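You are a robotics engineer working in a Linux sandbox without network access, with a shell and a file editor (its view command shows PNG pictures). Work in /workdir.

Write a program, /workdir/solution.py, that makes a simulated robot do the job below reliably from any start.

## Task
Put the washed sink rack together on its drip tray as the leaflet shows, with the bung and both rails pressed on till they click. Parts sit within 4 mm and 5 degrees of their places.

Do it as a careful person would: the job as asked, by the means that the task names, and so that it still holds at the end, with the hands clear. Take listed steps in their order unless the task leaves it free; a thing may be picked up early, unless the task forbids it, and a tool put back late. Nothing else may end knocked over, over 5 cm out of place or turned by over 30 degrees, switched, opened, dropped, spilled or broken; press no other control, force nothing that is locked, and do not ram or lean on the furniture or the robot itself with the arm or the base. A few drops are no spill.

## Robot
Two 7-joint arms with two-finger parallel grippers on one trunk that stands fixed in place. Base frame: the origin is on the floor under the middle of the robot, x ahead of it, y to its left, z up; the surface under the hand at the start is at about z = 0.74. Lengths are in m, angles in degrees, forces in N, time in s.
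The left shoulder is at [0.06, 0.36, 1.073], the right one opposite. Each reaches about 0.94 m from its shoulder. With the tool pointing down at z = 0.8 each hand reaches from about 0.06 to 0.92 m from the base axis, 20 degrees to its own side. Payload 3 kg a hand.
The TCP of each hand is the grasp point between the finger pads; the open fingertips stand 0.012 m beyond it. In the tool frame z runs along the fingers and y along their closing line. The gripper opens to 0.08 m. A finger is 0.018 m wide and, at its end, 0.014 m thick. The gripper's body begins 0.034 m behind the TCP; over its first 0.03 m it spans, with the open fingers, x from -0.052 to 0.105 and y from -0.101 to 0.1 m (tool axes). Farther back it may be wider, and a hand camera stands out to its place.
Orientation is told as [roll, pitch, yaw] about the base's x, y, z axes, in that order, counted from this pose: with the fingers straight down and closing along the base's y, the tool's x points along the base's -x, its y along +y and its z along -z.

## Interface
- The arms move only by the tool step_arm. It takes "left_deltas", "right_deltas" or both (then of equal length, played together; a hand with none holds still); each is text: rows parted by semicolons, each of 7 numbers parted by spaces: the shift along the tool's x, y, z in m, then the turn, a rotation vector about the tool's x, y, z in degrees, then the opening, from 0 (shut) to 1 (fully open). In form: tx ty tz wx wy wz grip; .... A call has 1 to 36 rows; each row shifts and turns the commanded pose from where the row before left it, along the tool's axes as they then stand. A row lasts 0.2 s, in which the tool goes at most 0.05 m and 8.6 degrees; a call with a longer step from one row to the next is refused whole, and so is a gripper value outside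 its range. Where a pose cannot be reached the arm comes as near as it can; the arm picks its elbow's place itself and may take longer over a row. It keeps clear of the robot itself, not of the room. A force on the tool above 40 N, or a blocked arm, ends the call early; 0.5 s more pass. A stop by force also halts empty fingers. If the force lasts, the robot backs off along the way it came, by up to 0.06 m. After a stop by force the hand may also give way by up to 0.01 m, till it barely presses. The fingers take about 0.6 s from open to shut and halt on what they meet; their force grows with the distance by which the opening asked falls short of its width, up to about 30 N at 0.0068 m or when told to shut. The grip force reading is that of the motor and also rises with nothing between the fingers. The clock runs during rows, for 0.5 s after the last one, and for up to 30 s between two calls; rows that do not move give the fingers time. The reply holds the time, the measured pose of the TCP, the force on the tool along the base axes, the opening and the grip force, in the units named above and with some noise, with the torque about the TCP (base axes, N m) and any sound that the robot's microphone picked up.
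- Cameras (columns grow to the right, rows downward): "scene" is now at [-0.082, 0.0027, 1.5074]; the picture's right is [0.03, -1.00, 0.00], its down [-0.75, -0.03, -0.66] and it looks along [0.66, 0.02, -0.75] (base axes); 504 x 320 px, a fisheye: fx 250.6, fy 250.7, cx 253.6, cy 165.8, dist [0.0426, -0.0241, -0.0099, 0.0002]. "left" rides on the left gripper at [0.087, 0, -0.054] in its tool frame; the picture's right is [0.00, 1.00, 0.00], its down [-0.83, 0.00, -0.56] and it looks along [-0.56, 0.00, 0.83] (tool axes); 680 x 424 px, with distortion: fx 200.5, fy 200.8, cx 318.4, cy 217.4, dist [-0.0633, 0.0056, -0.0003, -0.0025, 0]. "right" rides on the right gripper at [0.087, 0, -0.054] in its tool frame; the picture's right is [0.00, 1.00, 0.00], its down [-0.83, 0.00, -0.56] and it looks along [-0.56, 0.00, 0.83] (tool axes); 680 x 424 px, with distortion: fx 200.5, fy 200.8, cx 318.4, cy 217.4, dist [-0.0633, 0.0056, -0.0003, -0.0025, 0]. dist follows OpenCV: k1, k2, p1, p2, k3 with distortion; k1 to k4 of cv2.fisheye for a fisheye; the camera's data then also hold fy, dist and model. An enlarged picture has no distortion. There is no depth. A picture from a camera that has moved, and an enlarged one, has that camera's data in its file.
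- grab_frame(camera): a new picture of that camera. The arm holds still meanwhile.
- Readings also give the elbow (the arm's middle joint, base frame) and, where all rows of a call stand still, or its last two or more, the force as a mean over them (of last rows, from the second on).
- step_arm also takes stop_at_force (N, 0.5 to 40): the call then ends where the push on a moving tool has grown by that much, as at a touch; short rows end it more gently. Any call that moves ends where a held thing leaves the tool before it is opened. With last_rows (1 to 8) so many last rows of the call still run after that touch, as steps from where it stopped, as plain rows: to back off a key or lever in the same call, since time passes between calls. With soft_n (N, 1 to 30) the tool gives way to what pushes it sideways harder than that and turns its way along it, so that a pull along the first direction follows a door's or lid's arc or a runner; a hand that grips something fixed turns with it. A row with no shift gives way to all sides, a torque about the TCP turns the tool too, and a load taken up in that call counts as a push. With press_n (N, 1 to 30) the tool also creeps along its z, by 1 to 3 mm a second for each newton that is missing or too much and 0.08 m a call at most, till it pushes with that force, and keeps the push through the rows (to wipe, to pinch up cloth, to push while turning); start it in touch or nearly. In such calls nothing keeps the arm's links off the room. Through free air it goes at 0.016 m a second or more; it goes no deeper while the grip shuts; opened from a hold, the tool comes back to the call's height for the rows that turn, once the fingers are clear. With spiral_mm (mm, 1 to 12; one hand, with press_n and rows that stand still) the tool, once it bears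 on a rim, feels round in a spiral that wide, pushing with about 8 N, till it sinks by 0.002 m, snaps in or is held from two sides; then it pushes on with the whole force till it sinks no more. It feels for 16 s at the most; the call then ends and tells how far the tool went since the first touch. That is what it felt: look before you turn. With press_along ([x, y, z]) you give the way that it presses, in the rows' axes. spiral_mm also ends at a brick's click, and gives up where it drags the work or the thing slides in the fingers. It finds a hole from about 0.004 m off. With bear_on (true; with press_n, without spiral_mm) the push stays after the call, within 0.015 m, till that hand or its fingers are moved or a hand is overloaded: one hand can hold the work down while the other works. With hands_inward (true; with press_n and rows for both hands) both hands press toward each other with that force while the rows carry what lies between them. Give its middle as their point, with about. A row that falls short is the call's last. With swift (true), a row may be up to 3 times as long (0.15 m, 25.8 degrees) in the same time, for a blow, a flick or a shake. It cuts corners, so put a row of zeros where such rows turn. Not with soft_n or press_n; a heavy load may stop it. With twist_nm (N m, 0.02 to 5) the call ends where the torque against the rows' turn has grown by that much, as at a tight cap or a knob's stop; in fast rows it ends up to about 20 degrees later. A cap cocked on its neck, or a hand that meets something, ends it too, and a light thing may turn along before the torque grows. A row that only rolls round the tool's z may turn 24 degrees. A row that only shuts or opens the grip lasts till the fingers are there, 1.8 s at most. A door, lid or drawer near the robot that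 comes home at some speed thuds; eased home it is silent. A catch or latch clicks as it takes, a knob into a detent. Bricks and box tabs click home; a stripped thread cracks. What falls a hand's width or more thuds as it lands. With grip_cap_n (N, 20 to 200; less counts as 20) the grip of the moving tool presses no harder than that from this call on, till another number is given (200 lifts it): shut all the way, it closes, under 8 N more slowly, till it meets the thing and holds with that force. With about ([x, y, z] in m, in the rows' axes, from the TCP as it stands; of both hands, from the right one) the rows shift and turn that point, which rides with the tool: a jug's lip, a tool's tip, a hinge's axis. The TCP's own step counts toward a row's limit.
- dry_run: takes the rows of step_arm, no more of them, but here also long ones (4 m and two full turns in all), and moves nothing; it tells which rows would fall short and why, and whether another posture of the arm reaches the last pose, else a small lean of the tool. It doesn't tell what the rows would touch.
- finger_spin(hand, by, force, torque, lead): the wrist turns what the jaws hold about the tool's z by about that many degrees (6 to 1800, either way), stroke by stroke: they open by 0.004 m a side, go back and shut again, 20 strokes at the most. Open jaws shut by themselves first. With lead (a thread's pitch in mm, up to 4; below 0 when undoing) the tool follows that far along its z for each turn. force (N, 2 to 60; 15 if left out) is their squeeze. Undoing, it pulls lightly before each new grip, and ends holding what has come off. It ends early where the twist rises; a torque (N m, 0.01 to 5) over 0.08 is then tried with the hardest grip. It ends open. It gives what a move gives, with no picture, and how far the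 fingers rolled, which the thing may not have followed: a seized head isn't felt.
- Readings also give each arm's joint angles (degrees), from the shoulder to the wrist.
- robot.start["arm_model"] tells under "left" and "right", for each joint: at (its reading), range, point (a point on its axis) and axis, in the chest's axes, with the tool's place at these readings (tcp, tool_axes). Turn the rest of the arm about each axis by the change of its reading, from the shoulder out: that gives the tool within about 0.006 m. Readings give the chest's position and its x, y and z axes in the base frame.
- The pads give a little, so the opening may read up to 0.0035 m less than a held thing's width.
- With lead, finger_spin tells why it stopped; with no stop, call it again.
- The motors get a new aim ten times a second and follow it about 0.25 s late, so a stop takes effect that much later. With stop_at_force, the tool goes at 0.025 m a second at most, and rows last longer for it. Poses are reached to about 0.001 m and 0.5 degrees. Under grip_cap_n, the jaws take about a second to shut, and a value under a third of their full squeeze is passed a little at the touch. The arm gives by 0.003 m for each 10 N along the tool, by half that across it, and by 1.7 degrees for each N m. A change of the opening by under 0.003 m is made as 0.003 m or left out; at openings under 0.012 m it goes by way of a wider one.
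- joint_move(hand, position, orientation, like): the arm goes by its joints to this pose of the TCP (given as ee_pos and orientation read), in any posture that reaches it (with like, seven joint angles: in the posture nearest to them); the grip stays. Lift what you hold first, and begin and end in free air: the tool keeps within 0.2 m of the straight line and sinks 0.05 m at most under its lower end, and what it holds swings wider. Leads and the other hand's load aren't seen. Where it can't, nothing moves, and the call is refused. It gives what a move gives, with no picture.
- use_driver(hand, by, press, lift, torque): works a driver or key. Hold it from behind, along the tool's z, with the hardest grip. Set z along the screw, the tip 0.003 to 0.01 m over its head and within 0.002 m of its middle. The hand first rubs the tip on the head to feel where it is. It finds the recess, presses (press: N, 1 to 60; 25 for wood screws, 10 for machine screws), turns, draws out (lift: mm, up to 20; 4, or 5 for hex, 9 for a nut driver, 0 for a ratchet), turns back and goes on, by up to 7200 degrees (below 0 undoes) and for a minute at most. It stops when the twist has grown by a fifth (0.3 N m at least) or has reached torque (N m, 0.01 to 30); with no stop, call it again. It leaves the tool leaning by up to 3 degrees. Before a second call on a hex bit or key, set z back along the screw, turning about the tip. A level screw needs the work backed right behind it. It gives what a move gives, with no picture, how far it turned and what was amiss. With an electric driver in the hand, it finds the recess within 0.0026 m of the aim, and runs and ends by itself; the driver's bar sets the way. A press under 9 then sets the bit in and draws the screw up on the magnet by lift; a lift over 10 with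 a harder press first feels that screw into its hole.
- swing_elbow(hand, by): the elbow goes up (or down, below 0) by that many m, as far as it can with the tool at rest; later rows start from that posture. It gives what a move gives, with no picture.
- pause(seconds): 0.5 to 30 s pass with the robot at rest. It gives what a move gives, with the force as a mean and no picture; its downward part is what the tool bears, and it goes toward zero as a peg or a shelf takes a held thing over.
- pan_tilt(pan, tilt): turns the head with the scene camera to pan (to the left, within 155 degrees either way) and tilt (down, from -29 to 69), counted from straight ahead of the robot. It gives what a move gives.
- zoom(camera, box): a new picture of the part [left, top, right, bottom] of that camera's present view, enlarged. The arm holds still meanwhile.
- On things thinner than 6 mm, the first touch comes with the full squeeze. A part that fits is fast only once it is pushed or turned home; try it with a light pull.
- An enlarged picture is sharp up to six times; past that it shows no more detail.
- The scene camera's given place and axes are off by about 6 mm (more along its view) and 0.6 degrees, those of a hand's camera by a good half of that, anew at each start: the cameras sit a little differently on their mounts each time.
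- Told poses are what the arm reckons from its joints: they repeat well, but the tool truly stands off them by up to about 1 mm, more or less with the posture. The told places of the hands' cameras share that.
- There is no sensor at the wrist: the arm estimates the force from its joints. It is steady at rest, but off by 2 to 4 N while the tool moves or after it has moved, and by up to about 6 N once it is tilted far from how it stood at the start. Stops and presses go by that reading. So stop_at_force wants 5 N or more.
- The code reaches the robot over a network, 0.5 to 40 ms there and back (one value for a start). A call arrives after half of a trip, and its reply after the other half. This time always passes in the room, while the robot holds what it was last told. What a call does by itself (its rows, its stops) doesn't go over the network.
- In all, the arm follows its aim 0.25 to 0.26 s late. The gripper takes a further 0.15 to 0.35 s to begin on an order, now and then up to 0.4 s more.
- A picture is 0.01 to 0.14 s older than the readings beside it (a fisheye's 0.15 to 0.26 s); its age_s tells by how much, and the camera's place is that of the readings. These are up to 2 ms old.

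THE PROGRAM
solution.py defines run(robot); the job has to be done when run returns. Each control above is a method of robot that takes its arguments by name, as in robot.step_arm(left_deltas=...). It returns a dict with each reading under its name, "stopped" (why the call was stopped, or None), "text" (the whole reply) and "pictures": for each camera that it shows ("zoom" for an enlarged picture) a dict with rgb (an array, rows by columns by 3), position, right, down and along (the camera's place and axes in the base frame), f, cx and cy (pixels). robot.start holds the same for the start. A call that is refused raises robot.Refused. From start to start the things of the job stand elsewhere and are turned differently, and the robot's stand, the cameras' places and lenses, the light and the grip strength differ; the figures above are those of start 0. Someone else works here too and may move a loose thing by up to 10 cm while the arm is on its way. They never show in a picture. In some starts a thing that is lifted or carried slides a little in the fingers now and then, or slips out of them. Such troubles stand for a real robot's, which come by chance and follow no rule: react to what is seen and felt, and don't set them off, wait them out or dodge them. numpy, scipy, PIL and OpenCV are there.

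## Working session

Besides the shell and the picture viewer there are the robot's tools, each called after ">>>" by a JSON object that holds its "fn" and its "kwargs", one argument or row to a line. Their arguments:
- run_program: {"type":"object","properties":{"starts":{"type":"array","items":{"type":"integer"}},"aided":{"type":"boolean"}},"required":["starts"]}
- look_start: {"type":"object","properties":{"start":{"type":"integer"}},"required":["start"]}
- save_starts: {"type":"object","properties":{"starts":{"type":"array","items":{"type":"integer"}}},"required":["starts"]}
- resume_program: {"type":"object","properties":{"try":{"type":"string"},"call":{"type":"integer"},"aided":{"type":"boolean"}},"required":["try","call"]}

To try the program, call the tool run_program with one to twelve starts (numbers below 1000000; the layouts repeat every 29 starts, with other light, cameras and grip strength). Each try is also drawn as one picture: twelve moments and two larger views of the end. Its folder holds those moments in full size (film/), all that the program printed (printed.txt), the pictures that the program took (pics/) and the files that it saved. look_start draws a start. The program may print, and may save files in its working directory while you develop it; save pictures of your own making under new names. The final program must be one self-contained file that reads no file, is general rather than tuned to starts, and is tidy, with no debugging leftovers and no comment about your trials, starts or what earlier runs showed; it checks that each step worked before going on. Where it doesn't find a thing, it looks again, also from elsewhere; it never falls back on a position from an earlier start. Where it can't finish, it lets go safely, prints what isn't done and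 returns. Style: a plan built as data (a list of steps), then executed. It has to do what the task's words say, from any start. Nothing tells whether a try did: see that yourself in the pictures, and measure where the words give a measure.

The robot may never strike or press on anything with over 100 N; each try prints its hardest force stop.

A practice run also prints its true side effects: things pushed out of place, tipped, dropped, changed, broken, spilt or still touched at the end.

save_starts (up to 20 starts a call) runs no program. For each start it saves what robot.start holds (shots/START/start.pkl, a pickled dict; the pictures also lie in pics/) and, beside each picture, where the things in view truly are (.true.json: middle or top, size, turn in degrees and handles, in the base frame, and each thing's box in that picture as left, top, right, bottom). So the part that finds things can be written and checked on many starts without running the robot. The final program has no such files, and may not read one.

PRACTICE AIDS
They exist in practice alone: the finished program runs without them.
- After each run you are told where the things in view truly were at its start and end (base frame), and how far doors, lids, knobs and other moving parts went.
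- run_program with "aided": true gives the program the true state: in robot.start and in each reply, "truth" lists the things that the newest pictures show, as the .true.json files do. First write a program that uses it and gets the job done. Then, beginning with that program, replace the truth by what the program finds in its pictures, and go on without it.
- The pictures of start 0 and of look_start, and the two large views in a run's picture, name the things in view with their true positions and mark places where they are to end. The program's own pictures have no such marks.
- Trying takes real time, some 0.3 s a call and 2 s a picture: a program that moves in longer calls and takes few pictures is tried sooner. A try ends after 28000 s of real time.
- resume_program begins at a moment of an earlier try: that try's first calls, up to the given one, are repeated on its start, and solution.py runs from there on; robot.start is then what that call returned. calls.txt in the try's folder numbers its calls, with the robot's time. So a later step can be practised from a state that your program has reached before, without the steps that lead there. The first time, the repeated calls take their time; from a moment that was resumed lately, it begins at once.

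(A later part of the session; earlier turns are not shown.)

>>> {"fn": "run_program", "kwargs": {
  "starts": [91,94,97,100,103,105]
}}

```text
start 91: the program ran to its end; ended at 849 s after 437 calls; force stops 0; side effects: none; picture: runs/046_start91/film.png
truly, at the start (base frame, m): rack end middle [0.841, -0.12, 0.77], turned -97.0 degrees; rack end middle [0.796, -0.179, 0.77], turned 90.0 degrees; rack rod middle [0.705, 0.442, 0.759], turned -170.0 degrees; rack rod middle [0.737, 0.447, 0.759], turned -170.0 degrees; rack rod middle [0.769, 0.452, 0.759], turned -170.0 degrees; rack rod middle [0.8, 0.458, 0.759], turned -170.0 degrees; rack rod middle [0.832, 0.463, 0.759], turned -170.0 degrees; rack rod middle [0.863, 0.469, 0.759], turned -170.0 degrees; rack rod middle [0.895, 0.474, 0.759], turned -170.0 degrees; plate hoop middle [0.834, -0.296, 0.778], turned -92.0 degrees; plate hoop middle [0.833, -0.336, 0.778], turned -92.0 degrees; chopstick holder middle [0.594, -0.269, 0.785], turned -116.0 degrees; cross divider middle [0.652, -0.363, 0.792], turned -83.0 degrees; drain bung middle [0.755, -0.232, 0.752], turned -56.0 degrees; clamp rail middle [0.561, 0.219, 0.747], turned 3.0 degrees; clamp rail middle [0.575, -0.015, 0.747], turned 12.0 degrees
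truly, at the end (base frame, m): rack end middle [0.776, 0.018, 0.774], turned -90.0 degrees; rack end middle [0.776, 0.248, 0.774], turned 90.0 degrees; rack rod middle [0.854, 0.134, 0.788], turned 0.0 degrees; rack rod middle [0.828, 0.133, 0.788], turned 0.0 degrees; rack rod middle [0.802, 0.133, 0.788], turned 0.0 degrees; rack rod middle [0.776, 0.133, 0.788], turned 0.0 degrees; rack rod middle [0.75, 0.132, 0.788], turned 0.0 degrees; rack rod middle [0.724, 0.133, 0.788], turned 0.0 degrees; rack rod middle [0.698, 0.133, 0.788], turned -180.0 degrees; plate hoop middle [0.777, 0.018, 0.828], turned -90.0 degrees; plate hoop middle [0.776, 0.248, 0.828], turned -90.0 degrees; chopstick holder middle [0.821, -0.039, 0.789], turned -90.0 degrees; cross divider middle [0.821, -0.039, 0.8], turned 90.0 degrees; drain bung middle [0.717, -0.039, 0.76], turned -55.0 degrees; clamp rail middle [0.776, 0.248, 0.801], turned 90.0 degrees; clamp rail middle [0.776, 0.018, 0.801], turned -90.0 degrees
left end: the right arm was stopped: stopped in row 4 (right hand): the held thing left the tool; the commanded pose is now the measured one
The rack is together.

start 94: the program ran to its end; ended at 865 s after 427 calls; force stops 0; side effects: none; picture: runs/046_start94/film.png
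truly, at the start (base frame, m): rack end middle [0.751, -0.122, 0.77], turned -95.0 degrees; rack end middle [0.793, -0.185, 0.77], turned 96.0 degrees; rack rod middle [0.693, 0.48, 0.759], turned 179.0 degrees; rack rod middle [0.725, 0.479, 0.759], turned 179.0 degrees; rack rod middle [0.757, 0.479, 0.759], turned 179.0 degrees; rack rod middle [0.789, 0.478, 0.759], turned 179.0 degrees; rack rod middle [0.821, 0.477, 0.759], turned 179.0 degrees; rack rod middle [0.853, 0.477, 0.759], turned 179.0 degrees; rack rod middle [0.885, 0.476, 0.759], turned 179.0 degrees; plate hoop middle [0.86, -0.298, 0.778], turned -103.0 degrees; plate hoop middle [0.851, -0.337, 0.778], turned -103.0 degrees; chopstick holder middle [0.729, -0.259, 0.785], turned -87.0 degrees; cross divider middle [0.608, -0.303, 0.792], turned -108.0 degrees; drain bung middle [0.647, -0.229, 0.752], turned -69.0 degrees; clamp rail middle [0.587, 0.231, 0.747], turned 16.0 degrees; clamp rail middle [0.581, -0.019, 0.747], turned -15.0 degrees
truly, at the end (base frame, m): rack end middle [0.774, 0.018, 0.774], turned -90.0 degrees; rack end middle [0.775, 0.249, 0.774], turned 90.0 degrees; rack rod middle [0.852, 0.134, 0.788], turned 0.0 degrees; rack rod middle [0.827, 0.134, 0.788], turned 0.0 degrees; rack rod middle [0.801, 0.134, 0.788], turned 0.0 degrees; rack rod middle [0.775, 0.134, 0.788], turned 0.0 degrees; rack rod middle [0.749, 0.133, 0.788], turned 0.0 degrees; rack rod middle [0.723, 0.133, 0.788], turned 0.0 degrees; rack rod middle [0.696, 0.133, 0.788], turned 0.0 degrees; plate hoop middle [0.774, 0.018, 0.828], turned -90.0 degrees; plate hoop middle [0.775, 0.249, 0.828], turned 90.0 degrees; chopstick holder middle [0.82, -0.038, 0.789], turned -90.0 degrees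; cross divider middle [0.819, -0.038, 0.8], turned 90.0 degrees; drain bung middle [0.715, -0.038, 0.76], turned -91.0 degrees; clamp rail middle [0.774, 0.018, 0.801], turned 90.0 degrees; clamp rail middle [0.775, 0.249, 0.801], turned 90.0 degrees
The rack is together.

start 97: the program ran to its end; ended at 1006 s after 486 calls; force stops 0; side effects: none; picture: runs/046_start97/film.png
truly, at the start (base frame, m): rack end middle [0.823, -0.115, 0.77], turned -83.0 degrees; rack end middle [0.796, -0.186, 0.77], turned 96.0 degrees; rack rod middle [0.646, 0.486, 0.759], turned 162.0 degrees; rack rod middle [0.677, 0.476, 0.759], turned 162.0 degrees; rack rod middle [0.707, 0.467, 0.759], turned 162.0 degrees; rack rod middle [0.738, 0.457, 0.759], turned 162.0 degrees; rack rod middle [0.768, 0.447, 0.759], turned 162.0 degrees; rack rod middle [0.799, 0.438, 0.759], turned 162.0 degrees; rack rod middle [0.829, 0.428, 0.759], turned 162.0 degrees; plate hoop middle [0.919, -0.274, 0.778], turned -80.0 degrees; plate hoop middle [0.926, -0.313, 0.778], turned -80.0 degrees; chopstick holder middle [0.622, -0.24, 0.785], turned -73.0 degrees; cross divider middle [0.731, -0.345, 0.792], turned -111.0 degrees; drain bung middle [0.603, -0.152, 0.752], turned -111.0 degrees; clamp rail middle [0.563, 0.145, 0.747], turned -2.0 degrees; clamp rail middle [0.615, -0.016, 0.747], turned 5.0 degrees
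truly, at the end (base frame, m): rack end middle [0.775, 0.02, 0.774], turned -90.0 degrees; rack end middle [0.776, 0.25, 0.774], turned 90.0 degrees; rack rod middle [0.853, 0.135, 0.788], turned 0.0 degrees; rack rod middle [0.828, 0.135, 0.788], turned 0.0 degrees; rack rod middle [0.802, 0.135, 0.788], turned 0.0 degrees; rack rod middle [0.776, 0.135, 0.788], turned 0.0 degrees; rack rod middle [0.75, 0.136, 0.788], turned 0.0 degrees; rack rod middle [0.724, 0.136, 0.788], turned 180.0 degrees; rack rod middle [0.698, 0.136, 0.788], turned 0.0 degrees; plate hoop middle [0.777, 0.25, 0.828], turned -90.0 degrees; plate hoop middle [0.775, 0.021, 0.828], turned -90.0 degrees; chopstick holder middle [0.819, -0.037, 0.789], turned -90.0 degrees; cross divider middle [0.819, -0.036, 0.8], turned 90.0 degrees; drain bung middle [0.715, -0.036, 0.76], turned -131.0 degrees; clamp rail middle [0.776, 0.25, 0.801], turned 90.0 degrees; clamp rail middle [0.775, 0.02, 0.801], turned -90.0 degrees
rod 6: the left arm was stopped: stopped in row 10 (left hand): the held thing left the tool; the commanded pose is now the measured one
right rail: the left arm was stopped: stopped in row 7 (left hand): the held thing left the tool; the commanded pose is now the measured one
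divider: the right arm was stopped: stopped in row 8 (right hand): the held thing left the tool; the commanded pose is now the measured one
The rack is together.

start 100: the program ran to its end; ended at 793 s after 402 calls; force stops 0; side effects: none; picture: runs/046_start100/film.png
truly, at the start (base frame, m): rack end middle [0.741, -0.122, 0.77], turned -87.0 degrees; rack end middle [0.787, -0.18, 0.77], turned 97.0 degrees; rack rod middle [0.716, 0.456, 0.759], turned 172.0 degrees; rack rod middle [0.748, 0.452, 0.759], turned 172.0 degrees; rack rod middle [0.779, 0.447, 0.759], turned 172.0 degrees; rack rod middle [0.811, 0.443, 0.759], turned 172.0 degrees; rack rod middle [0.843, 0.439, 0.759], turned 172.0 degrees; rack rod middle [0.875, 0.435, 0.759], turned 172.0 degrees; rack rod middle [0.906, 0.431, 0.759], turned 172.0 degrees; plate hoop middle [0.83, -0.282, 0.778], turned -70.0 degrees; plate hoop middle [0.844, -0.319, 0.778], turned -70.0 degrees; chopstick holder middle [0.718, -0.252, 0.785], turned -98.0 degrees; cross divider middle [0.597, -0.261, 0.792], turned -78.0 degrees; drain bung middle [0.585, -0.152, 0.752], turned -71.0 degrees; clamp rail middle [0.568, 0.225, 0.747], turned -10.0 degrees; clamp rail middle [0.569, 0.003, 0.747], turned 10.0 degrees
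truly, at the end (base frame, m): rack end middle [0.777, 0.247, 0.774], turned 90.0 degrees; rack end middle [0.778, 0.017, 0.774], turned -90.0 degrees; rack rod middle [0.855, 0.132, 0.788], turned 0.0 degrees; rack rod middle [0.83, 0.131, 0.788], turned 0.0 degrees; rack rod middle [0.804, 0.132, 0.788], turned 0.0 degrees; rack rod middle [0.777, 0.132, 0.788], turned 1.0 degrees; rack rod middle [0.751, 0.131, 0.788], turned 0.0 degrees; rack rod middle [0.725, 0.132, 0.788], turned 0.0 degrees; rack rod middle [0.7, 0.131, 0.788], turned 0.0 degrees; plate hoop middle [0.777, 0.247, 0.828], turned -89.0 degrees; plate hoop middle [0.778, 0.017, 0.828], turned -90.0 degrees; chopstick holder middle [0.823, -0.04, 0.789], turned -90.0 degrees; cross divider middle [0.822, -0.039, 0.8], turned 90.0 degrees; drain bung middle [0.718, -0.04, 0.76], turned -30.0 degrees; clamp rail middle [0.777, 0.247, 0.801], turned 90.0 degrees; clamp rail middle [0.778, 0.017, 0.801], turned 90.0 degrees
The rack is together.

start 103: the program ran to its end; ended at 790 s after 412 calls; force stops 0; side effects: none; picture: runs/046_start103/film.png
truly, at the start (base frame, m): rack end middle [0.769, -0.109, 0.77], turned -88.0 degrees; rack end middle [0.859, -0.192, 0.77], turned 89.0 degrees; rack rod middle [0.672, 0.428, 0.759], turned 178.0 degrees; rack rod middle [0.704, 0.426, 0.759], turned 178.0 degrees; rack rod middle [0.736, 0.425, 0.759], turned 178.0 degrees; rack rod middle [0.768, 0.424, 0.759], turned 178.0 degrees; rack rod middle [0.8, 0.423, 0.759], turned 178.0 degrees; rack rod middle [0.832, 0.422, 0.759], turned 178.0 degrees; rack rod middle [0.864, 0.421, 0.759], turned 178.0 degrees; plate hoop middle [0.873, -0.285, 0.778], turned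 -89.0 degrees; plate hoop middle [0.874, -0.325, 0.778], turned -89.0 degrees; chopstick holder middle [0.608, -0.248, 0.785], turned -70.0 degrees; cross divider middle [0.708, -0.355, 0.792], turned -110.0 degrees; drain bung middle [0.701, -0.189, 0.752], turned -88.0 degrees; clamp rail middle [0.571, 0.218, 0.747], turned -12.0 degrees; clamp rail middle [0.583, -0.033, 0.747], turned 14.0 degrees
truly, at the end (base frame, m): rack end middle [0.776, 0.019, 0.774], turned -90.0 degrees; rack end middle [0.775, 0.25, 0.774], turned 90.0 degrees; rack rod middle [0.853, 0.134, 0.788], turned 0.0 degrees; rack rod middle [0.828, 0.134, 0.788], turned 0.0 degrees; rack rod middle [0.802, 0.133, 0.788], turned 0.0 degrees; rack rod middle [0.776, 0.133, 0.788], turned 0.0 degrees; rack rod middle [0.75, 0.134, 0.788], turned 0.0 degrees; rack rod middle [0.724, 0.134, 0.788], turned 0.0 degrees; rack rod middle [0.697, 0.133, 0.788], turned 0.0 degrees; plate hoop middle [0.775, 0.019, 0.828], turned -90.0 degrees; plate hoop middle [0.775, 0.25, 0.828], turned -89.0 degrees; chopstick holder middle [0.822, -0.038, 0.789], turned -90.0 degrees; cross divider middle [0.822, -0.038, 0.8], turned -90.0 degrees; drain bung middle [0.716, -0.038, 0.76], turned 12.0 degrees; clamp rail middle [0.775, 0.25, 0.801], turned 90.0 degrees; clamp rail middle [0.776, 0.019, 0.801], turned -90.0 degrees
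The rack is together.

start 105: the program ran to its end; ended at 808 s after 413 calls; force stops 0; side effects: none; picture: runs/046_start105/film.png
truly, at the start (base frame, m): rack end middle [0.747, -0.12, 0.77], turned -84.0 degrees; rack end middle [0.757, -0.191, 0.77], turned 93.0 degrees; rack rod middle [0.641, 0.493, 0.759], turned 162.0 degrees; rack rod middle [0.671, 0.483, 0.759], turned 162.0 degrees; rack rod middle [0.701, 0.473, 0.759], turned 162.0 degrees; rack rod middle [0.732, 0.463, 0.759], turned 162.0 degrees; rack rod middle [0.762, 0.453, 0.759], turned 162.0 degrees; rack rod middle [0.792, 0.443, 0.759], turned 162.0 degrees; rack rod middle [0.823, 0.433, 0.759], turned 162.0 degrees; plate hoop middle [0.895, -0.269, 0.778], turned -84.0 degrees; plate hoop middle [0.9, -0.309, 0.778], turned -84.0 degrees; chopstick holder middle [0.771, -0.258, 0.785], turned -77.0 degrees; cross divider middle [0.638, -0.323, 0.792], turned -86.0 degrees; drain bung middle [0.574, -0.184, 0.752], turned -85.0 degrees; clamp rail middle [0.567, 0.219, 0.747], turned -9.0 degrees; clamp rail middle [0.587, -0.045, 0.747], turned -14.0 degrees
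truly, at the end (base frame, m): rack end middle [0.775, 0.018, 0.774], turned -90.0 degrees; rack end middle [0.775, 0.249, 0.774], turned 90.0 degrees; rack rod middle [0.852, 0.133, 0.788], turned 0.0 degrees; rack rod middle [0.827, 0.133, 0.788], turned 0.0 degrees; rack rod middle [0.801, 0.133, 0.788], turned 0.0 degrees; rack rod middle [0.775, 0.134, 0.788], turned 0.0 degrees; rack rod middle [0.749, 0.133, 0.788], turned 0.0 degrees; rack rod middle [0.723, 0.133, 0.788], turned 0.0 degrees; rack rod middle [0.697, 0.133, 0.788], turned 0.0 degrees; plate hoop middle [0.775, 0.248, 0.828], turned -90.0 degrees; plate hoop middle [0.775, 0.018, 0.828], turned -90.0 degrees; chopstick holder middle [0.82, -0.038, 0.789], turned -90.0 degrees; cross divider middle [0.82, -0.039, 0.8], turned -90.0 degrees; drain bung middle [0.715, -0.038, 0.759], turned -45.0 degrees; clamp rail middle [0.775, 0.018, 0.801], turned -90.0 degrees; clamp rail middle [0.775, 0.249, 0.801], turned 90.0 degrees
The rack is together.
```

View /workdir/runs/046_start97/film.png

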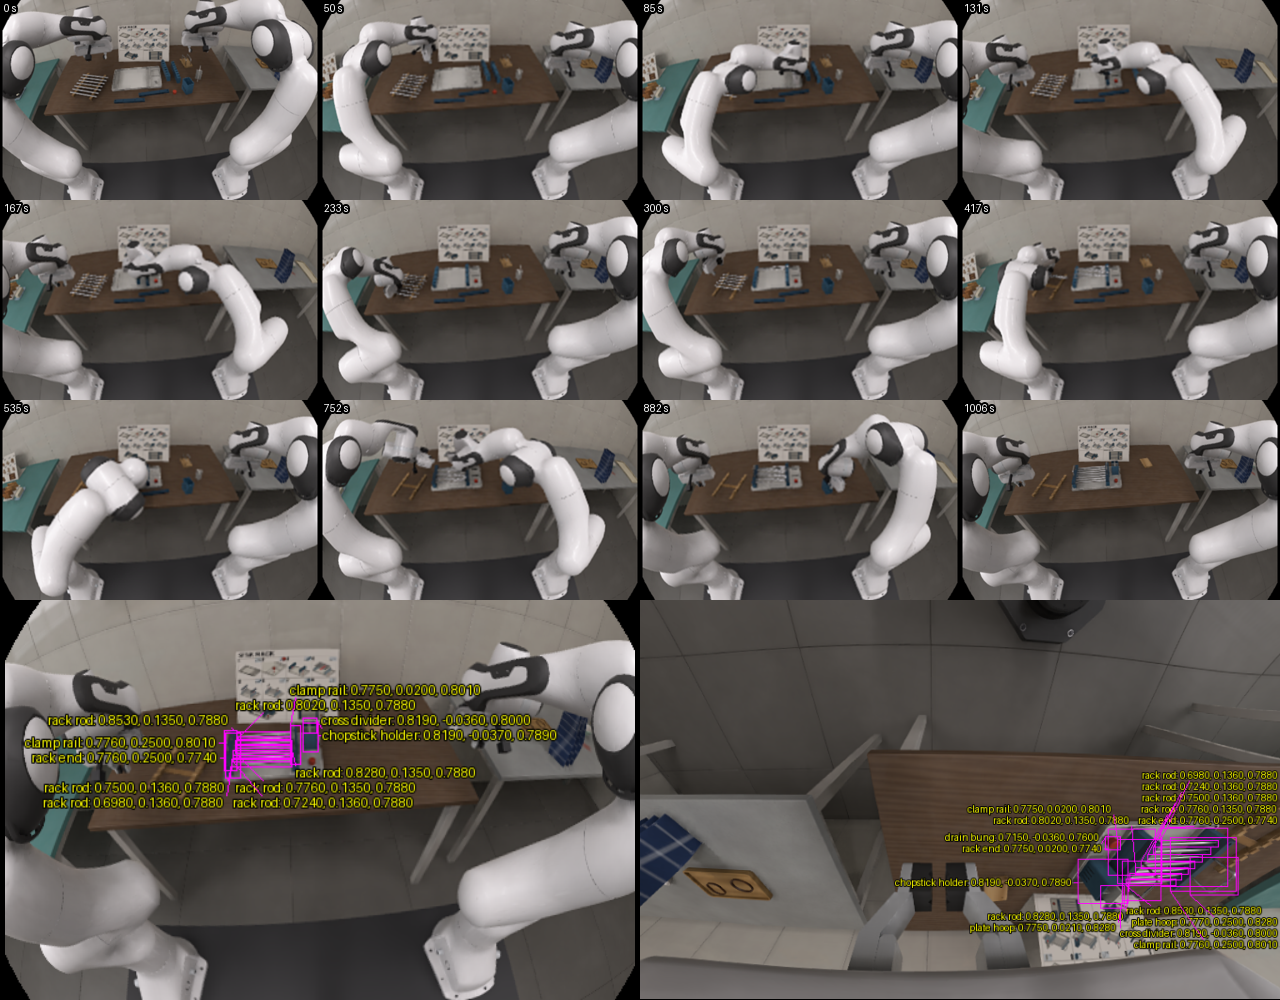

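```bash
cd /workdir && cp solution.py old/solution_run046.py && cp -r src old/src_run046 && md5sum solution.py && for s in 91 94 97 100 103 105; do echo $s $(grep -c . runs/046_start$s/calls.txt) clicks: $(grep -ci "click\|snap" runs/046_start$s/calls.txt); done; sed -n 1,5p runs/046_start97/calls.txt | cut -c1-220; ls runs/046_start97
```

```text
fda6d4bee6894b0b7036c037dca1f9d4  solution.py
91 437 clicks: 0
94 427 clicks: 0
97 486 clicks: 0
100 402 clicks: 0
103 412 clicks: 0
105 413 clicks: 0
1 3.6 s step_arm
2 7.9 s step_arm
3 7.9 s zoom
4 11.5 s step_arm
5 11.5 s zoom
calls.txt
film
film.png
pics
printed.txt
solution.py
```

>>> {"fn": "run_program", "kwargs": {
  "starts": [20,21,22,23,24]
}}

```text
start 20: the program ran to its end; ended at 887 s after 446 calls; force stops 0; side effects: none; picture: runs/047_start20/film.png
truly, at the start (base frame, m): rack end middle [0.783, -0.139, 0.77], turned -92.0 degrees; rack end middle [0.844, -0.186, 0.77], turned 87.0 degrees; rack rod middle [0.691, 0.443, 0.759], turned -165.0 degrees; rack rod middle [0.722, 0.451, 0.759], turned -165.0 degrees; rack rod middle [0.753, 0.46, 0.759], turned -165.0 degrees; rack rod middle [0.784, 0.468, 0.759], turned -165.0 degrees; rack rod middle [0.814, 0.476, 0.759], turned -165.0 degrees; rack rod middle [0.845, 0.485, 0.759], turned -165.0 degrees; rack rod middle [0.876, 0.493, 0.759], turned -165.0 degrees; plate hoop middle [0.944, -0.251, 0.778], turned -75.0 degrees; plate hoop middle [0.954, -0.29, 0.778], turned -75.0 degrees; chopstick holder middle [0.811, -0.255, 0.785], turned -115.0 degrees; cross divider middle [0.674, -0.371, 0.792], turned -119.0 degrees; drain bung middle [0.735, -0.246, 0.752], turned -75.0 degrees; clamp rail middle [0.591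, 0.236, 0.747], turned 3.0 degrees; clamp rail middle [0.56, -0.002, 0.747], turned 0.0 degrees
truly, at the end (base frame, m): rack end middle [0.775, 0.019, 0.774], turned -90.0 degrees; rack end middle [0.775, 0.249, 0.774], turned 90.0 degrees; rack rod middle [0.853, 0.133, 0.788], turned 0.0 degrees; rack rod middle [0.828, 0.134, 0.788], turned 0.0 degrees; rack rod middle [0.802, 0.133, 0.788], turned 0.0 degrees; rack rod middle [0.775, 0.133, 0.788], turned 0.0 degrees; rack rod middle [0.75, 0.133, 0.788], turned 0.0 degrees; rack rod middle [0.723, 0.133, 0.788], turned 0.0 degrees; rack rod middle [0.697, 0.133, 0.788], turned 0.0 degrees; plate hoop middle [0.776, 0.249, 0.828], turned -90.0 degrees; plate hoop middle [0.775, 0.019, 0.828], turned -90.0 degrees; chopstick holder middle [0.819, -0.038, 0.789], turned -90.0 degrees; cross divider middle [0.82, -0.037, 0.8], turned 90.0 degrees; drain bung middle [0.715, -0.038, 0.76], turned -63.0 degrees; clamp rail middle [0.775, 0.019, 0.801], turned -90.0 degrees; clamp rail middle [0.775, 0.249, 0.801], turned 90.0 degrees
The rack is together.

start 21: the program ran to its end; ended at 796 s after 400 calls; force stops 0; side effects: none; picture: runs/047_start21/film.png
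truly, at the start (base frame, m): rack end middle [0.745, -0.123, 0.77], turned -89.0 degrees; rack end middle [0.802, -0.187, 0.77], turned 89.0 degrees; rack rod middle [0.638, 0.469, 0.759], turned 179.0 degrees; rack rod middle [0.67, 0.468, 0.759], turned 179.0 degrees; rack rod middle [0.702, 0.467, 0.759], turned 179.0 degrees; rack rod middle [0.734, 0.466, 0.759], turned 179.0 degrees; rack rod middle [0.766, 0.465, 0.759], turned 179.0 degrees; rack rod middle [0.798, 0.464, 0.759], turned 179.0 degrees; rack rod middle [0.83, 0.464, 0.759], turned 179.0 degrees; plate hoop middle [0.835, -0.305, 0.778], turned -97.0 degrees; plate hoop middle [0.83, -0.345, 0.778], turned -97.0 degrees; chopstick holder middle [0.699, -0.251, 0.785], turned -102.0 degrees; cross divider middle [0.682, -0.331, 0.792], turned -88.0 degrees; drain bung middle [0.578, -0.143, 0.752], turned -127.0 degrees; clamp rail middle [0.58, 0.243, 0.747], turned -6.0 degrees; clamp rail middle [0.607, 0.017, 0.747], turned -12.0 degrees
truly, at the end (base frame, m): rack end middle [0.775, 0.247, 0.774], turned 90.0 degrees; rack end middle [0.777, 0.017, 0.774], turned -90.0 degrees; rack rod middle [0.854, 0.132, 0.788], turned 1.0 degrees; rack rod middle [0.829, 0.132, 0.788], turned 0.0 degrees; rack rod middle [0.803, 0.132, 0.788], turned 1.0 degrees; rack rod middle [0.777, 0.132, 0.788], turned 1.0 degrees; rack rod middle [0.751, 0.132, 0.788], turned 0.0 degrees; rack rod middle [0.725, 0.132, 0.788], turned 0.0 degrees; rack rod middle [0.698, 0.131, 0.788], turned 0.0 degrees; plate hoop middle [0.775, 0.247, 0.828], turned -89.0 degrees; plate hoop middle [0.777, 0.018, 0.828], turned -90.0 degrees; chopstick holder middle [0.824, -0.039, 0.789], turned -90.0 degrees;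 cross divider middle [0.824, -0.04, 0.8], turned -90.0 degrees; drain bung middle [0.718, -0.04, 0.76], turned -106.0 degrees; clamp rail middle [0.777, 0.017, 0.801], turned -90.0 degrees; clamp rail middle [0.775, 0.247, 0.801], turned 91.0 degrees
The rack is together.

start 22: the program ran to its end; ended at 835 s after 422 calls; force stops 0; side effects: none; picture: runs/047_start22/film.png
truly, at the start (base frame, m): rack end middle [0.777, -0.124, 0.77], turned -97.0 degrees; rack end middle [0.781, -0.187, 0.77], turned 90.0 degrees; rack rod middle [0.724, 0.422, 0.759], turned -155.0 degrees; rack rod middle [0.753, 0.436, 0.759], turned -155.0 degrees; rack rod middle [0.782, 0.449, 0.759], turned -155.0 degrees; rack rod middle [0.811, 0.463, 0.759], turned -155.0 degrees; rack rod middle [0.84, 0.477, 0.759], turned -155.0 degrees; rack rod middle [0.868, 0.491, 0.759], turned -155.0 degrees; rack rod middle [0.897, 0.504, 0.759], turned -155.0 degrees; plate hoop middle [0.84, -0.309, 0.778], turned -116.0 degrees; plate hoop middle [0.822, -0.345, 0.778], turned -116.0 degrees; chopstick holder middle [0.669, -0.248, 0.785], turned -84.0 degrees; cross divider middle [0.64, -0.334, 0.792], turned -84.0 degrees; drain bung middle [0.641, -0.133, 0.752], turned -85.0 degrees; clamp rail middle [0.612, 0.29, 0.747], turned -10.0 degrees; clamp rail middle [0.609, 0.039, 0.747], turned -1.0 degrees
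truly, at the end (base frame, m): rack end middle [0.777, 0.018, 0.774], turned -90.0 degrees; rack end middle [0.777, 0.248, 0.774], turned 90.0 degrees; rack rod middle [0.854, 0.133, 0.788], turned 0.0 degrees; rack rod middle [0.829, 0.133, 0.788], turned 0.0 degrees; rack rod middle [0.803, 0.133, 0.788], turned 0.0 degrees; rack rod middle [0.777, 0.133, 0.788], turned 0.0 degrees; rack rod middle [0.751, 0.133, 0.788], turned 0.0 degrees; rack rod middle [0.724, 0.133, 0.788], turned 0.0 degrees; rack rod middle [0.699, 0.133, 0.788], turned -180.0 degrees; plate hoop middle [0.778, 0.018, 0.828], turned -89.0 degrees; plate hoop middle [0.776, 0.248, 0.828], turned 90.0 degrees; chopstick holder middle [0.822, -0.039, 0.789], turned -90.0 degrees; cross divider middle [0.821, -0.038, 0.8], turned -90.0 degrees; drain bung middle [0.718, -0.039, 0.76], turned -65.0 degrees; clamp rail middle [0.777, 0.248, 0.801], turned 90.0 degrees; clamp rail middle [0.777, 0.018, 0.801], turned -90.0 degrees
The rack is together.

start 23: the program ran to its end; ended at 855 s after 428 calls; force stops 0; side effects: none; picture: runs/047_start23/film.png
truly, at the start (base frame, m): rack end middle [0.766, -0.107, 0.77], turned -89.0 degrees; rack end middle [0.874, -0.184, 0.77], turned 100.0 degrees; rack rod middle [0.653, 0.458, 0.759], turned -173.0 degrees; rack rod middle [0.685, 0.462, 0.759], turned -173.0 degrees; rack rod middle [0.717, 0.466, 0.759], turned -173.0 degrees; rack rod middle [0.749, 0.47, 0.759], turned -173.0 degrees; rack rod middle [0.78, 0.474, 0.759], turned -173.0 degrees; rack rod middle [0.812, 0.478, 0.759], turned -173.0 degrees; rack rod middle [0.844, 0.482, 0.759], turned -173.0 degrees; plate hoop middle [0.857, -0.285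, 0.778], turned -73.0 degrees; plate hoop middle [0.869, -0.323, 0.778], turned -73.0 degrees; chopstick holder middle [0.593, -0.24, 0.785], turned -90.0 degrees; cross divider middle [0.672, -0.346, 0.792], turned -61.0 degrees; drain bung middle [0.694, -0.231, 0.752], turned -88.0 degrees; clamp rail middle [0.563, 0.19, 0.747], turned 0.0 degrees; clamp rail middle [0.596, -0.034, 0.747], turned 11.0 degrees
truly, at the end (base frame, m): rack end middle [0.776, 0.019, 0.774], turned -90.0 degrees; rack end middle [0.777, 0.249, 0.774], turned 90.0 degrees; rack rod middle [0.854, 0.134, 0.788], turned 0.0 degrees; rack rod middle [0.829, 0.133, 0.788], turned 0.0 degrees; rack rod middle [0.803, 0.134, 0.788], turned 0.0 degrees; rack rod middle [0.777, 0.135, 0.788], turned 0.0 degrees; rack rod middle [0.751, 0.134, 0.788], turned 0.0 degrees; rack rod middle [0.725, 0.134, 0.788], turned 0.0 degrees; rack rod middle [0.699, 0.134, 0.788], turned 0.0 degrees; plate hoop middle [0.777, 0.25, 0.828], turned -90.0 degrees; plate hoop middle [0.776, 0.019, 0.828], turned -90.0 degrees; chopstick holder middle [0.821, -0.039, 0.789], turned -90.0 degrees; cross divider middle [0.821, -0.039, 0.8], turned -91.0 degrees; drain bung middle [0.717, -0.038, 0.76], turned -48.0 degrees; clamp rail middle [0.777, 0.249, 0.801], turned 90.0 degrees; clamp rail middle [0.776, 0.019, 0.801], turned -90.0 degrees
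rod 6: the left arm was stopped: stopped in row 5 (left hand): the held thing left the tool; the commanded pose is now the measured one
The rack is together.

start 24: the program ran to its end; ended at 798 s after 404 calls; force stops 0; side effects: none; picture: runs/047_start24/film.png
truly, at the start (base frame, m): rack end middle [0.781, -0.117, 0.77], turned -91.0 degrees; rack end middle [0.824, -0.171, 0.77], turned 84.0 degrees; rack rod middle [0.711, 0.433, 0.759], turned 179.0 degrees; rack rod middle [0.743, 0.433, 0.759], turned 179.0 degrees; rack rod middle [0.775, 0.433, 0.759], turned 179.0 degrees; rack rod middle [0.807, 0.432, 0.759], turned 179.0 degrees; rack rod middle [0.839, 0.432, 0.759], turned 179.0 degrees; rack rod middle [0.871, 0.432, 0.759], turned 179.0 degrees; rack rod middle [0.903, 0.431, 0.759], turned 179.0 degrees; plate hoop middle [0.825, -0.244, 0.778], turned -80.0 degrees; plate hoop middle [0.832, -0.283, 0.778], turned -80.0 degrees; chopstick holder middle [0.671, -0.255, 0.785], turned -83.0 degrees; cross divider middle [0.781, -0.375, 0.792], turned -60.0 degrees; drain bung middle [0.574, -0.192, 0.752], turned -53.0 degrees; clamp rail middle [0.566, 0.1, 0.747], turned 0.0 degrees; clamp rail middle [0.62, 0.014, 0.747], turned -6.0 degrees
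truly, at the end (base frame, m): rack end middle [0.775, 0.019, 0.774], turned -90.0 degrees; rack end middle [0.775, 0.249, 0.774], turned 90.0 degrees; rack rod middle [0.852, 0.134, 0.788], turned 0.0 degrees; rack rod middle [0.827, 0.134, 0.788], turned 0.0 degrees; rack rod middle [0.801, 0.134, 0.788], turned 0.0 degrees; rack rod middle [0.775, 0.134, 0.788], turned 0.0 degrees; rack rod middle [0.749, 0.133, 0.788], turned 0.0 degrees; rack rod middle [0.722, 0.133, 0.788], turned 0.0 degrees; rack rod middle [0.697, 0.134, 0.788], turned 0.0 degrees; plate hoop middle [0.775, 0.249, 0.828], turned -89.0 degrees; plate hoop middle [0.775, 0.019, 0.828], turned -90.0 degrees; chopstick holder middle [0.821, -0.038, 0.789], turned -90.0 degrees; cross divider middle [0.822, -0.038, 0.8], turned -90.0 degrees; drain bung middle [0.715, -0.038, 0.76], turned -62.0 degrees; clamp rail middle [0.775, 0.249, 0.801], turned 90.0 degrees; clamp rail middle [0.775, 0.019, 0.801], turned -90.0 degrees
The rack is together.
```

>>> {"fn": "run_program", "kwargs": {
  "starts": [25,26,27,28,5127]
}}

```text
start 25: the program ran to its end; ended at 846 s after 433 calls; force stops 1, the hardest at 40 N; side effects: none; picture: runs/048_start25/film.png
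truly, at the start (base frame, m): rack end middle [0.819, -0.118, 0.77], turned -94.0 degrees; rack end middle [0.777, -0.185, 0.77], turned 93.0 degrees; rack rod middle [0.667, 0.44, 0.759], turned 177.0 degrees; rack rod middle [0.699, 0.438, 0.759], turned 177.0 degrees; rack rod middle [0.73, 0.436, 0.759], turned 177.0 degrees; rack rod middle [0.762, 0.434, 0.759], turned 177.0 degrees; rack rod middle [0.794, 0.433, 0.759], turned 177.0 degrees; rack rod middle [0.826, 0.431, 0.759], turned 177.0 degrees; rack rod middle [0.858, 0.429, 0.759], turned 177.0 degrees; plate hoop middle [0.9, -0.281, 0.778], turned -114.0 degrees; plate hoop middle [0.884, -0.317, 0.778], turned -114.0 degrees; chopstick holder middle [0.66, -0.252, 0.785], turned -91.0 degrees; cross divider middle [0.745, -0.352, 0.792], turned -116.0 degrees; drain bung middle [0.592, -0.177, 0.752], turned -80.0 degrees; clamp rail middle [0.575, 0.232, 0.747], turned 17.0 degrees; clamp rail middle [0.596, -0.035, 0.747], turned 17.0 degrees
truly, at the end (base frame, m): rack end middle [0.775, 0.019, 0.774], turned -90.0 degrees; rack end middle [0.776, 0.25, 0.774], turned 90.0 degrees; rack rod middle [0.853, 0.133, 0.788], turned 0.0 degrees; rack rod middle [0.828, 0.133, 0.788], turned 0.0 degrees; rack rod middle [0.802, 0.134, 0.788], turned 0.0 degrees; rack rod middle [0.776, 0.133, 0.788], turned 0.0 degrees; rack rod middle [0.75, 0.133, 0.788], turned 0.0 degrees; rack rod middle [0.724, 0.134, 0.788], turned 0.0 degrees; rack rod middle [0.697, 0.133, 0.788], turned 0.0 degrees; plate hoop middle [0.775, 0.02, 0.828], turned -90.0 degrees; plate hoop middle [0.776, 0.25, 0.828], turned 90.0 degrees; chopstick holder middle [0.82, -0.038, 0.789], turned -90.0 degrees; cross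 divider middle [0.82, -0.037, 0.8], turned 90.0 degrees; drain bung middle [0.715, -0.037, 0.76], turned 30.0 degrees; clamp rail middle [0.775, 0.019, 0.801], turned -90.0 degrees; clamp rail middle [0.776, 0.25, 0.801], turned 90.0 degrees
The rack is together.

start 26: the program ran to its end; ended at 821 s after 414 calls; force stops 0; side effects: none; picture: runs/048_start26/film.png
truly, at the start (base frame, m): rack end middle [0.738, -0.12, 0.77], turned -85.0 degrees; rack end middle [0.786, -0.181, 0.77], turned 84.0 degrees; rack rod middle [0.692, 0.439, 0.759], turned 178.0 degrees; rack rod middle [0.724, 0.438, 0.759], turned 178.0 degrees; rack rod middle [0.756, 0.437, 0.759], turned 178.0 degrees; rack rod middle [0.788, 0.436, 0.759], turned 178.0 degrees; rack rod middle [0.82, 0.435, 0.759], turned 178.0 degrees; rack rod middle [0.852, 0.434, 0.759], turned 178.0 degrees; rack rod middle [0.884, 0.433, 0.759], turned 178.0 degrees; plate hoop middle [0.874, -0.267, 0.778], turned -81.0 degrees; plate hoop middle [0.88, -0.307, 0.778], turned -81.0 degrees; chopstick holder middle [0.743, -0.255, 0.785], turned -84.0 degrees; cross divider middle [0.661, -0.367, 0.792], turned -101.0 degrees; drain bung middle [0.562, -0.111, 0.752], turned -103.0 degrees; clamp rail middle [0.579, 0.248, 0.747], turned 20.0 degrees; clamp rail middle [0.583, 0.033, 0.747], turned 22.0 degrees
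truly, at the end (base frame, m): rack end middle [0.775, 0.019, 0.774], turned -90.0 degrees; rack end middle [0.774, 0.249, 0.774], turned 90.0 degrees; rack rod middle [0.852, 0.134, 0.788], turned 0.0 degrees; rack rod middle [0.827, 0.134, 0.788], turned 0.0 degrees; rack rod middle [0.801, 0.133, 0.788], turned 0.0 degrees; rack rod middle [0.775, 0.133, 0.788], turned 0.0 degrees; rack rod middle [0.749, 0.133, 0.788], turned 0.0 degrees; rack rod middle [0.723, 0.133, 0.788], turned 0.0 degrees; rack rod middle [0.696, 0.133, 0.788], turned 0.0 degrees; plate hoop middle [0.775, 0.019, 0.828], turned -89.0 degrees; plate hoop middle [0.775, 0.249, 0.828], turned -89.0 degrees; chopstick holder middle [0.821, -0.038, 0.789], turned -90.0 degrees; cross divider middle [0.822, -0.039, 0.8], turned 91.0 degrees; drain bung middle [0.716, -0.038, 0.76], turned -54.0 degrees; clamp rail middle [0.775, 0.019, 0.801], turned 90.0 degrees; clamp rail middle [0.774, 0.249, 0.801], turned 91.0 degrees
The rack is together.

start 27: the program ran to its end; ended at 857 s after 432 calls; force stops 0; side effects: none; picture: runs/048_start27/film.png
truly, at the start (base frame, m): rack end middle [0.784, -0.124, 0.77], turned -83.0 degrees; rack end middle [0.805, -0.192, 0.77], turned 85.0 degrees; rack rod middle [0.619, 0.504, 0.759], turned 157.0 degrees; rack rod middle [0.649, 0.491, 0.759], turned 157.0 degrees; rack rod middle [0.678, 0.479, 0.759], turned 157.0 degrees; rack rod middle [0.707, 0.466, 0.759], turned 157.0 degrees; rack rod middle [0.737, 0.453, 0.759], turned 157.0 degrees; rack rod middle [0.766, 0.441, 0.759], turned 157.0 degrees; rack rod middle [0.796, 0.428, 0.759], turned 157.0 degrees; plate hoop middle [0.937, -0.264, 0.778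], turned -84.0 degrees; plate hoop middle [0.942, -0.304, 0.778], turned -84.0 degrees; chopstick holder middle [0.758, -0.262, 0.785], turned -100.0 degrees; cross divider middle [0.571, -0.239, 0.792], turned -73.0 degrees; drain bung middle [0.61, -0.181, 0.752], turned -89.0 degrees; clamp rail middle [0.624, 0.199, 0.747], turned -1.0 degrees; clamp rail middle [0.579, -0.004, 0.747], turned 1.0 degrees
truly, at the end (base frame, m): rack end middle [0.775, 0.019, 0.774], turned -90.0 degrees; rack end middle [0.776, 0.25, 0.774], turned 90.0 degrees; rack rod middle [0.853, 0.134, 0.788], turned 0.0 degrees; rack rod middle [0.828, 0.134, 0.788], turned 0.0 degrees; rack rod middle [0.802, 0.134, 0.788], turned 0.0 degrees; rack rod middle [0.776, 0.134, 0.788], turned 0.0 degrees; rack rod middle [0.75, 0.134, 0.788], turned 0.0 degrees; rack rod middle [0.724, 0.134, 0.788], turned 0.0 degrees; rack rod middle [0.698, 0.134, 0.788], turned 0.0 degrees; plate hoop middle [0.776, 0.25, 0.828], turned -90.0 degrees; plate hoop middle [0.776, 0.019, 0.828], turned -90.0 degrees; chopstick holder middle [0.821, -0.038, 0.789], turned -90.0 degrees; cross divider middle [0.821, -0.039, 0.8], turned -90.0 degrees; drain bung middle [0.716, -0.037, 0.76], turned -19.0 degrees; clamp rail middle [0.775, 0.019, 0.801], turned -90.0 degrees; clamp rail middle [0.776, 0.25, 0.801], turned 90.0 degrees
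The rack is together.

start 28: the program ran to its end; ended at 840 s after 428 calls; force stops 0; side effects: none; picture: runs/048_start28/film.png
truly, at the start (base frame, m): rack end middle [0.808, -0.122, 0.77], turned -99.0 degrees; rack end middle [0.819, -0.183, 0.77], turned 89.0 degrees; rack rod middle [0.679, 0.415, 0.759], turned -171.0 degrees; rack rod middle [0.71, 0.42, 0.759], turned -171.0 degrees; rack rod middle [0.742, 0.425, 0.759], turned -171.0 degrees; rack rod middle [0.773, 0.429, 0.759], turned -171.0 degrees; rack rod middle [0.805, 0.434, 0.759], turned -171.0 degrees; rack rod middle [0.837, 0.439, 0.759], turned -171.0 degrees; rack rod middle [0.868, 0.444, 0.759], turned -171.0 degrees; plate hoop middle [0.917, -0.246, 0.778], turned -91.0 degrees; plate hoop middle [0.916, -0.286, 0.778], turned -91.0 degrees; chopstick holder middle [0.748, -0.252, 0.785], turned -116.0 degrees; cross divider middle [0.753, -0.342, 0.792], turned -123.0 degrees; drain bung middle [0.623, -0.138, 0.752], turned -85.0 degrees; clamp rail middle [0.565, 0.237, 0.747], turned 9.0 degrees; clamp rail middle [0.6, 0.01, 0.747], turned -14.0 degrees
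truly, at the end (base frame, m): rack end middle [0.776, 0.018, 0.774], turned -90.0 degrees; rack end middle [0.775, 0.248, 0.774], turned 90.0 degrees; rack rod middle [0.853, 0.133, 0.788], turned 0.0 degrees; rack rod middle [0.828, 0.133, 0.788], turned 0.0 degrees; rack rod middle [0.802, 0.133, 0.788], turned 0.0 degrees; rack rod middle [0.776, 0.133, 0.788], turned 0.0 degrees; rack rod middle [0.75, 0.133, 0.788], turned 0.0 degrees; rack rod middle [0.724, 0.133, 0.788], turned 0.0 degrees; rack rod middle [0.697, 0.133, 0.788], turned 0.0 degrees; plate hoop middle [0.775, 0.019, 0.828], turned -90.0 degrees; plate hoop middle [0.775, 0.248, 0.828], turned 91.0 degrees; chopstick holder middle [0.821, -0.039, 0.789], turned -90.0 degrees; cross divider middle [0.821, -0.038, 0.8], turned -89.0 degrees; drain bung middle [0.716, -0.038, 0.76], turned -34.0 degrees; clamp rail middle [0.775, 0.248, 0.801], turned 90.0 degrees; clamp rail middle [0.776, 0.018, 0.801], turned -90.0 degrees
The rack is together.

start 5127: the program ran to its end; ended at 90 s after 39 calls; force stops 0; side effects: none; picture: runs/048_start5127/film.png
truly, at the start (base frame, m): rack end middle [0.766, -0.107, 0.77], turned -89.0 degrees; rack end middle [0.874, -0.184, 0.77], turned 100.0 degrees; rack rod middle [0.653, 0.458, 0.759], turned -173.0 degrees; rack rod middle [0.685, 0.462, 0.759], turned -173.0 degrees; rack rod middle [0.717, 0.466, 0.759], turned -173.0 degrees; rack rod middle [0.749, 0.47, 0.759], turned -173.0 degrees; rack rod middle [0.78, 0.474, 0.759], turned -173.0 degrees; rack rod middle [0.812, 0.478, 0.759], turned -173.0 degrees; rack rod middle [0.844, 0.482, 0.759], turned -173.0 degrees; plate hoop middle [0.857, -0.285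, 0.778], turned -73.0 degrees; plate hoop middle [0.869, -0.323, 0.778], turned -73.0 degrees; chopstick holder middle [0.593, -0.24, 0.785], turned -90.0 degrees; cross divider middle [0.672, -0.346, 0.792], turned -61.0 degrees; drain bung middle [0.694, -0.231, 0.752], turned -88.0 degrees; clamp rail middle [0.563, 0.19, 0.747], turned 0.0 degrees; clamp rail middle [0.596, -0.034, 0.747], turned 11.0 degrees
truly, at the end (base frame, m): rack end middle [0.766, -0.107, 0.77], turned -89.0 degrees; rack end middle [0.874, -0.184, 0.77], turned 100.0 degrees; rack rod middle [0.653, 0.458, 0.759], turned -173.0 degrees; rack rod middle [0.685, 0.462, 0.759], turned -173.0 degrees; rack rod middle [0.717, 0.466, 0.759], turned -173.0 degrees; rack rod middle [0.749, 0.47, 0.759], turned -173.0 degrees; rack rod middle [0.78, 0.474, 0.759], turned -173.0 degrees; rack rod middle [0.812, 0.478, 0.759], turned -173.0 degrees; rack rod middle [0.844, 0.482, 0.759], turned -173.0 degrees; plate hoop middle [0.857, -0.285, 0.778], turned -73.0 degrees; plate hoop middle [0.869, -0.323, 0.778], turned -73.0 degrees; chopstick holder middle [0.593, -0.24, 0.785], turned -90.0 degrees; cross divider middle [0.672, -0.346, 0.792], turned -61.0 degrees; drain bung middle [0.694, -0.231, 0.752], turned -88.0 degrees; clamp rail middle [0.563, 0.19, 0.747], turned 0.0 degrees; clamp rail middle [0.596, -0.034, 0.747], turned 11.0 degrees
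Stopping: the tray is not to be seen
Not done: bung, right end, left end, rod 1, rod 2, rod 3, rod 4, rod 5, rod 6, rod 7, left rail, right rail, left hoop, right hoop, holder, divider
```

```bash
cd /workdir; ls runs/048_start5127/pics | head -50; cat dev/off.py; cat dev/mont.py
```

```text
000_left.json
000_left.png
000_right.json
000_right.png
000_scene.json
000_scene.png
004_zoom.json
004_zoom.png
006_zoom.json
006_zoom.png
009_zoom.json
009_zoom.png
011_zoom.json
011_zoom.png
014_zoom.json
014_zoom.png
016_zoom.json
016_zoom.png
019_zoom.json
019_zoom.png
021_zoom.json
021_zoom.png
024_zoom.json
024_zoom.png
026_zoom.json
026_zoom.png
029_zoom.json
029_zoom.png
031_zoom.json
031_zoom.png
034_zoom.json
034_zoom.png
036_zoom.json
036_zoom.png
039_zoom.json
039_zoom.png
041_zoom.json
041_zoom.png
044_zoom.json
044_zoom.png
046_zoom.json
046_zoom.png
import sys,glob,json,time,pickle
sys.path.insert(0,"/workdir/dev"); from build import source; exec(source(True))
np.set_printoptions(precision=2,suppress=True,linewidth=170)
def truth(s):
    T={}
    for c in ('scene','right','left'):
        for t in json.load(open(f'/workdir/shots/{s}/pics/000_{c}.true.json'))['things']: T[(t['name'],tuple(t['centre']))]=t
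    K={'rack end':'end','rack rod':'rod','plate hoop':'hoop','chopstick holder':'holder','cross divider':'divider','drain bung':'bung','clamp rail':'rail'}
    return [Thing(K[t['name']],shift(t['centre'][0]*1000,t['centre'][1]*1000,{'rack rod':759,'plate hoop':744}.get(t['name'],740))@spin(Z,t['yaw']+90*(-1 if t['name']=='rack rod' else 1))) for t in T.values()]
def survey_data(run):
    s=int(run.split('start')[1])
    class R: start=pickle.load(open(f'/workdir/shots/{s}/start.pkl','rb'))
    arms={h:Arm(R,h) for h in('left','right')}; pics={h:[] for h in arms}
    for (h,p0,p1),fn in zip(pickle.load(open(f'/workdir/runs/{run}/log.pkl','rb')),sorted(glob.glob(f'/workdir/runs/{run}/pics/*zoom.png'))):
        j=json.load(open(fn[:-4]+'.json')); j['rgb']=cv2.imread(fn)[:,:,::-1]; arms[h].pose=p0; pics[h].append(Picture(j,arms[h]))
    return s,arms,pics
def overlay(pic,things,scale=1):
    im=np.clip(pic.rgb,0,255).astype(np.uint8)[:,:,::-1].copy()
    if scale!=1: im=cv2.resize(im,None,fx=scale,fy=scale,interpolation=cv2.INTER_CUBIC)
    for t in things:
        P,_,_=model_edges(t,pic,things)
        for u,v in (pic.pixels(P)+.5)*scale-.5: cv2.circle(im,(int(u*8),int(v*8)),5,(0,255,0),-1,cv2.LINE_AA,3)
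    return cv2.rotate(im,cv2.ROTATE_180)
def sheet(fn,ims,cols):
    H,W=ims[0].shape[:2]; M=np.zeros((-(-len(ims)//cols)*H,cols*W,3),np.uint8)
    for k,i in enumerate(ims): M[k//cols*H:k//cols*H+i.shape[0],k%cols*W:k%cols*W+i.shape[1]]=i[:H,:W]
    cv2.imwrite(fn,M)
def note(*a): print(*a)
def show(*a): pass
_calls=[0]
class _A: pass
def pic_name(run,n):
    ps=sorted(int(f[-7:-4]) for f in glob.glob(f'/workdir/runs/{run}/p_*.pkl')); zs=sorted(glob.glob(f'/workdir/runs/{run}/pics/*_zoom.png'))
    return zs[-len(ps):][ps.index(n)][:-4]
def load_pic(run,n,arm=None):
    d=pickle.load(open(f'/workdir/runs/{run}/p_{n:03d}.pkl','rb')); fn=pic_name(run,n)
    if arm is None: arm=_A(); vars(arm).update(d)
    else: arm.pose,arm.opening=d['pose'],d['opening']
    j=json.load(open(fn+'.json')); j['rgb']=cv2.imread(fn+'.png')[:,:,::-1]; return Picture(j,arm)
def load_things(run,n,tag=''): return [Thing(k,p) for k,p in pickle.load(open(f'/workdir/runs/{run}/t_{n:03d}{tag}.pkl','rb'))]
def survey_of(run):
    if run.startswith('012'): return survey_data(run)
    s=int(run.split('start')[1]); ns=sorted(int(f[-7:-4]) for f in glob.glob(f'/workdir/runs/{run}/p_*.pkl'))[:10]
    arms={}; pics={'right':[],'left':[]}
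    for n in ns:
        d=pickle.load(open(f'/workdir/runs/{run}/p_{n:03d}.pkl','rb')); h=d['side']
        if h not in arms: arms[h]=_A(); vars(arms[h]).update(d); arms[h].mount=d['told_mount']; arms[h].zoom=1.0
        pics[h].append(load_pic(run,n,arms[h]))
    return s,arms,pics
import sys,cv2,numpy as np
# usage: mont.py out cols [r180] files...
out=sys.argv[1]; cols=int(sys.argv[2]); fs=sys.argv[3:]
rot=False; sc=1
while fs[0] in('r180',) or fs[0].startswith('x='):
    if fs[0]=='r180': rot=True
    else: sc=float(fs[0][2:])
    fs=fs[1:]
ims=[cv2.imread(f) for f in fs]
if rot: ims=[cv2.rotate(i,cv2.ROTATE_180) for i in ims]
if sc!=1: ims=[cv2.resize(i,None,fx=sc,fy=sc,interpolation=cv2.INTER_AREA if sc<1 else cv2.INTER_CUBIC) for i in ims]
H=max(i.shape[0] for i in ims);W=max(i.shape[1] for i in ims)
rows=(len(ims)+cols-1)//cols
M=np.zeros((rows*H,cols*W,3),np.uint8)
for k,i in enumerate(ims):
    y,x=k//cols*H,k%cols*W
    M[y:y+i.shape[0],x:x+i.shape[1]]=i
    cv2.putText(M,fs[k].split('/')[-1][:22],(x+3,y+14),0,.45,(0,255,255),1)
cv2.imwrite(out,M)
```

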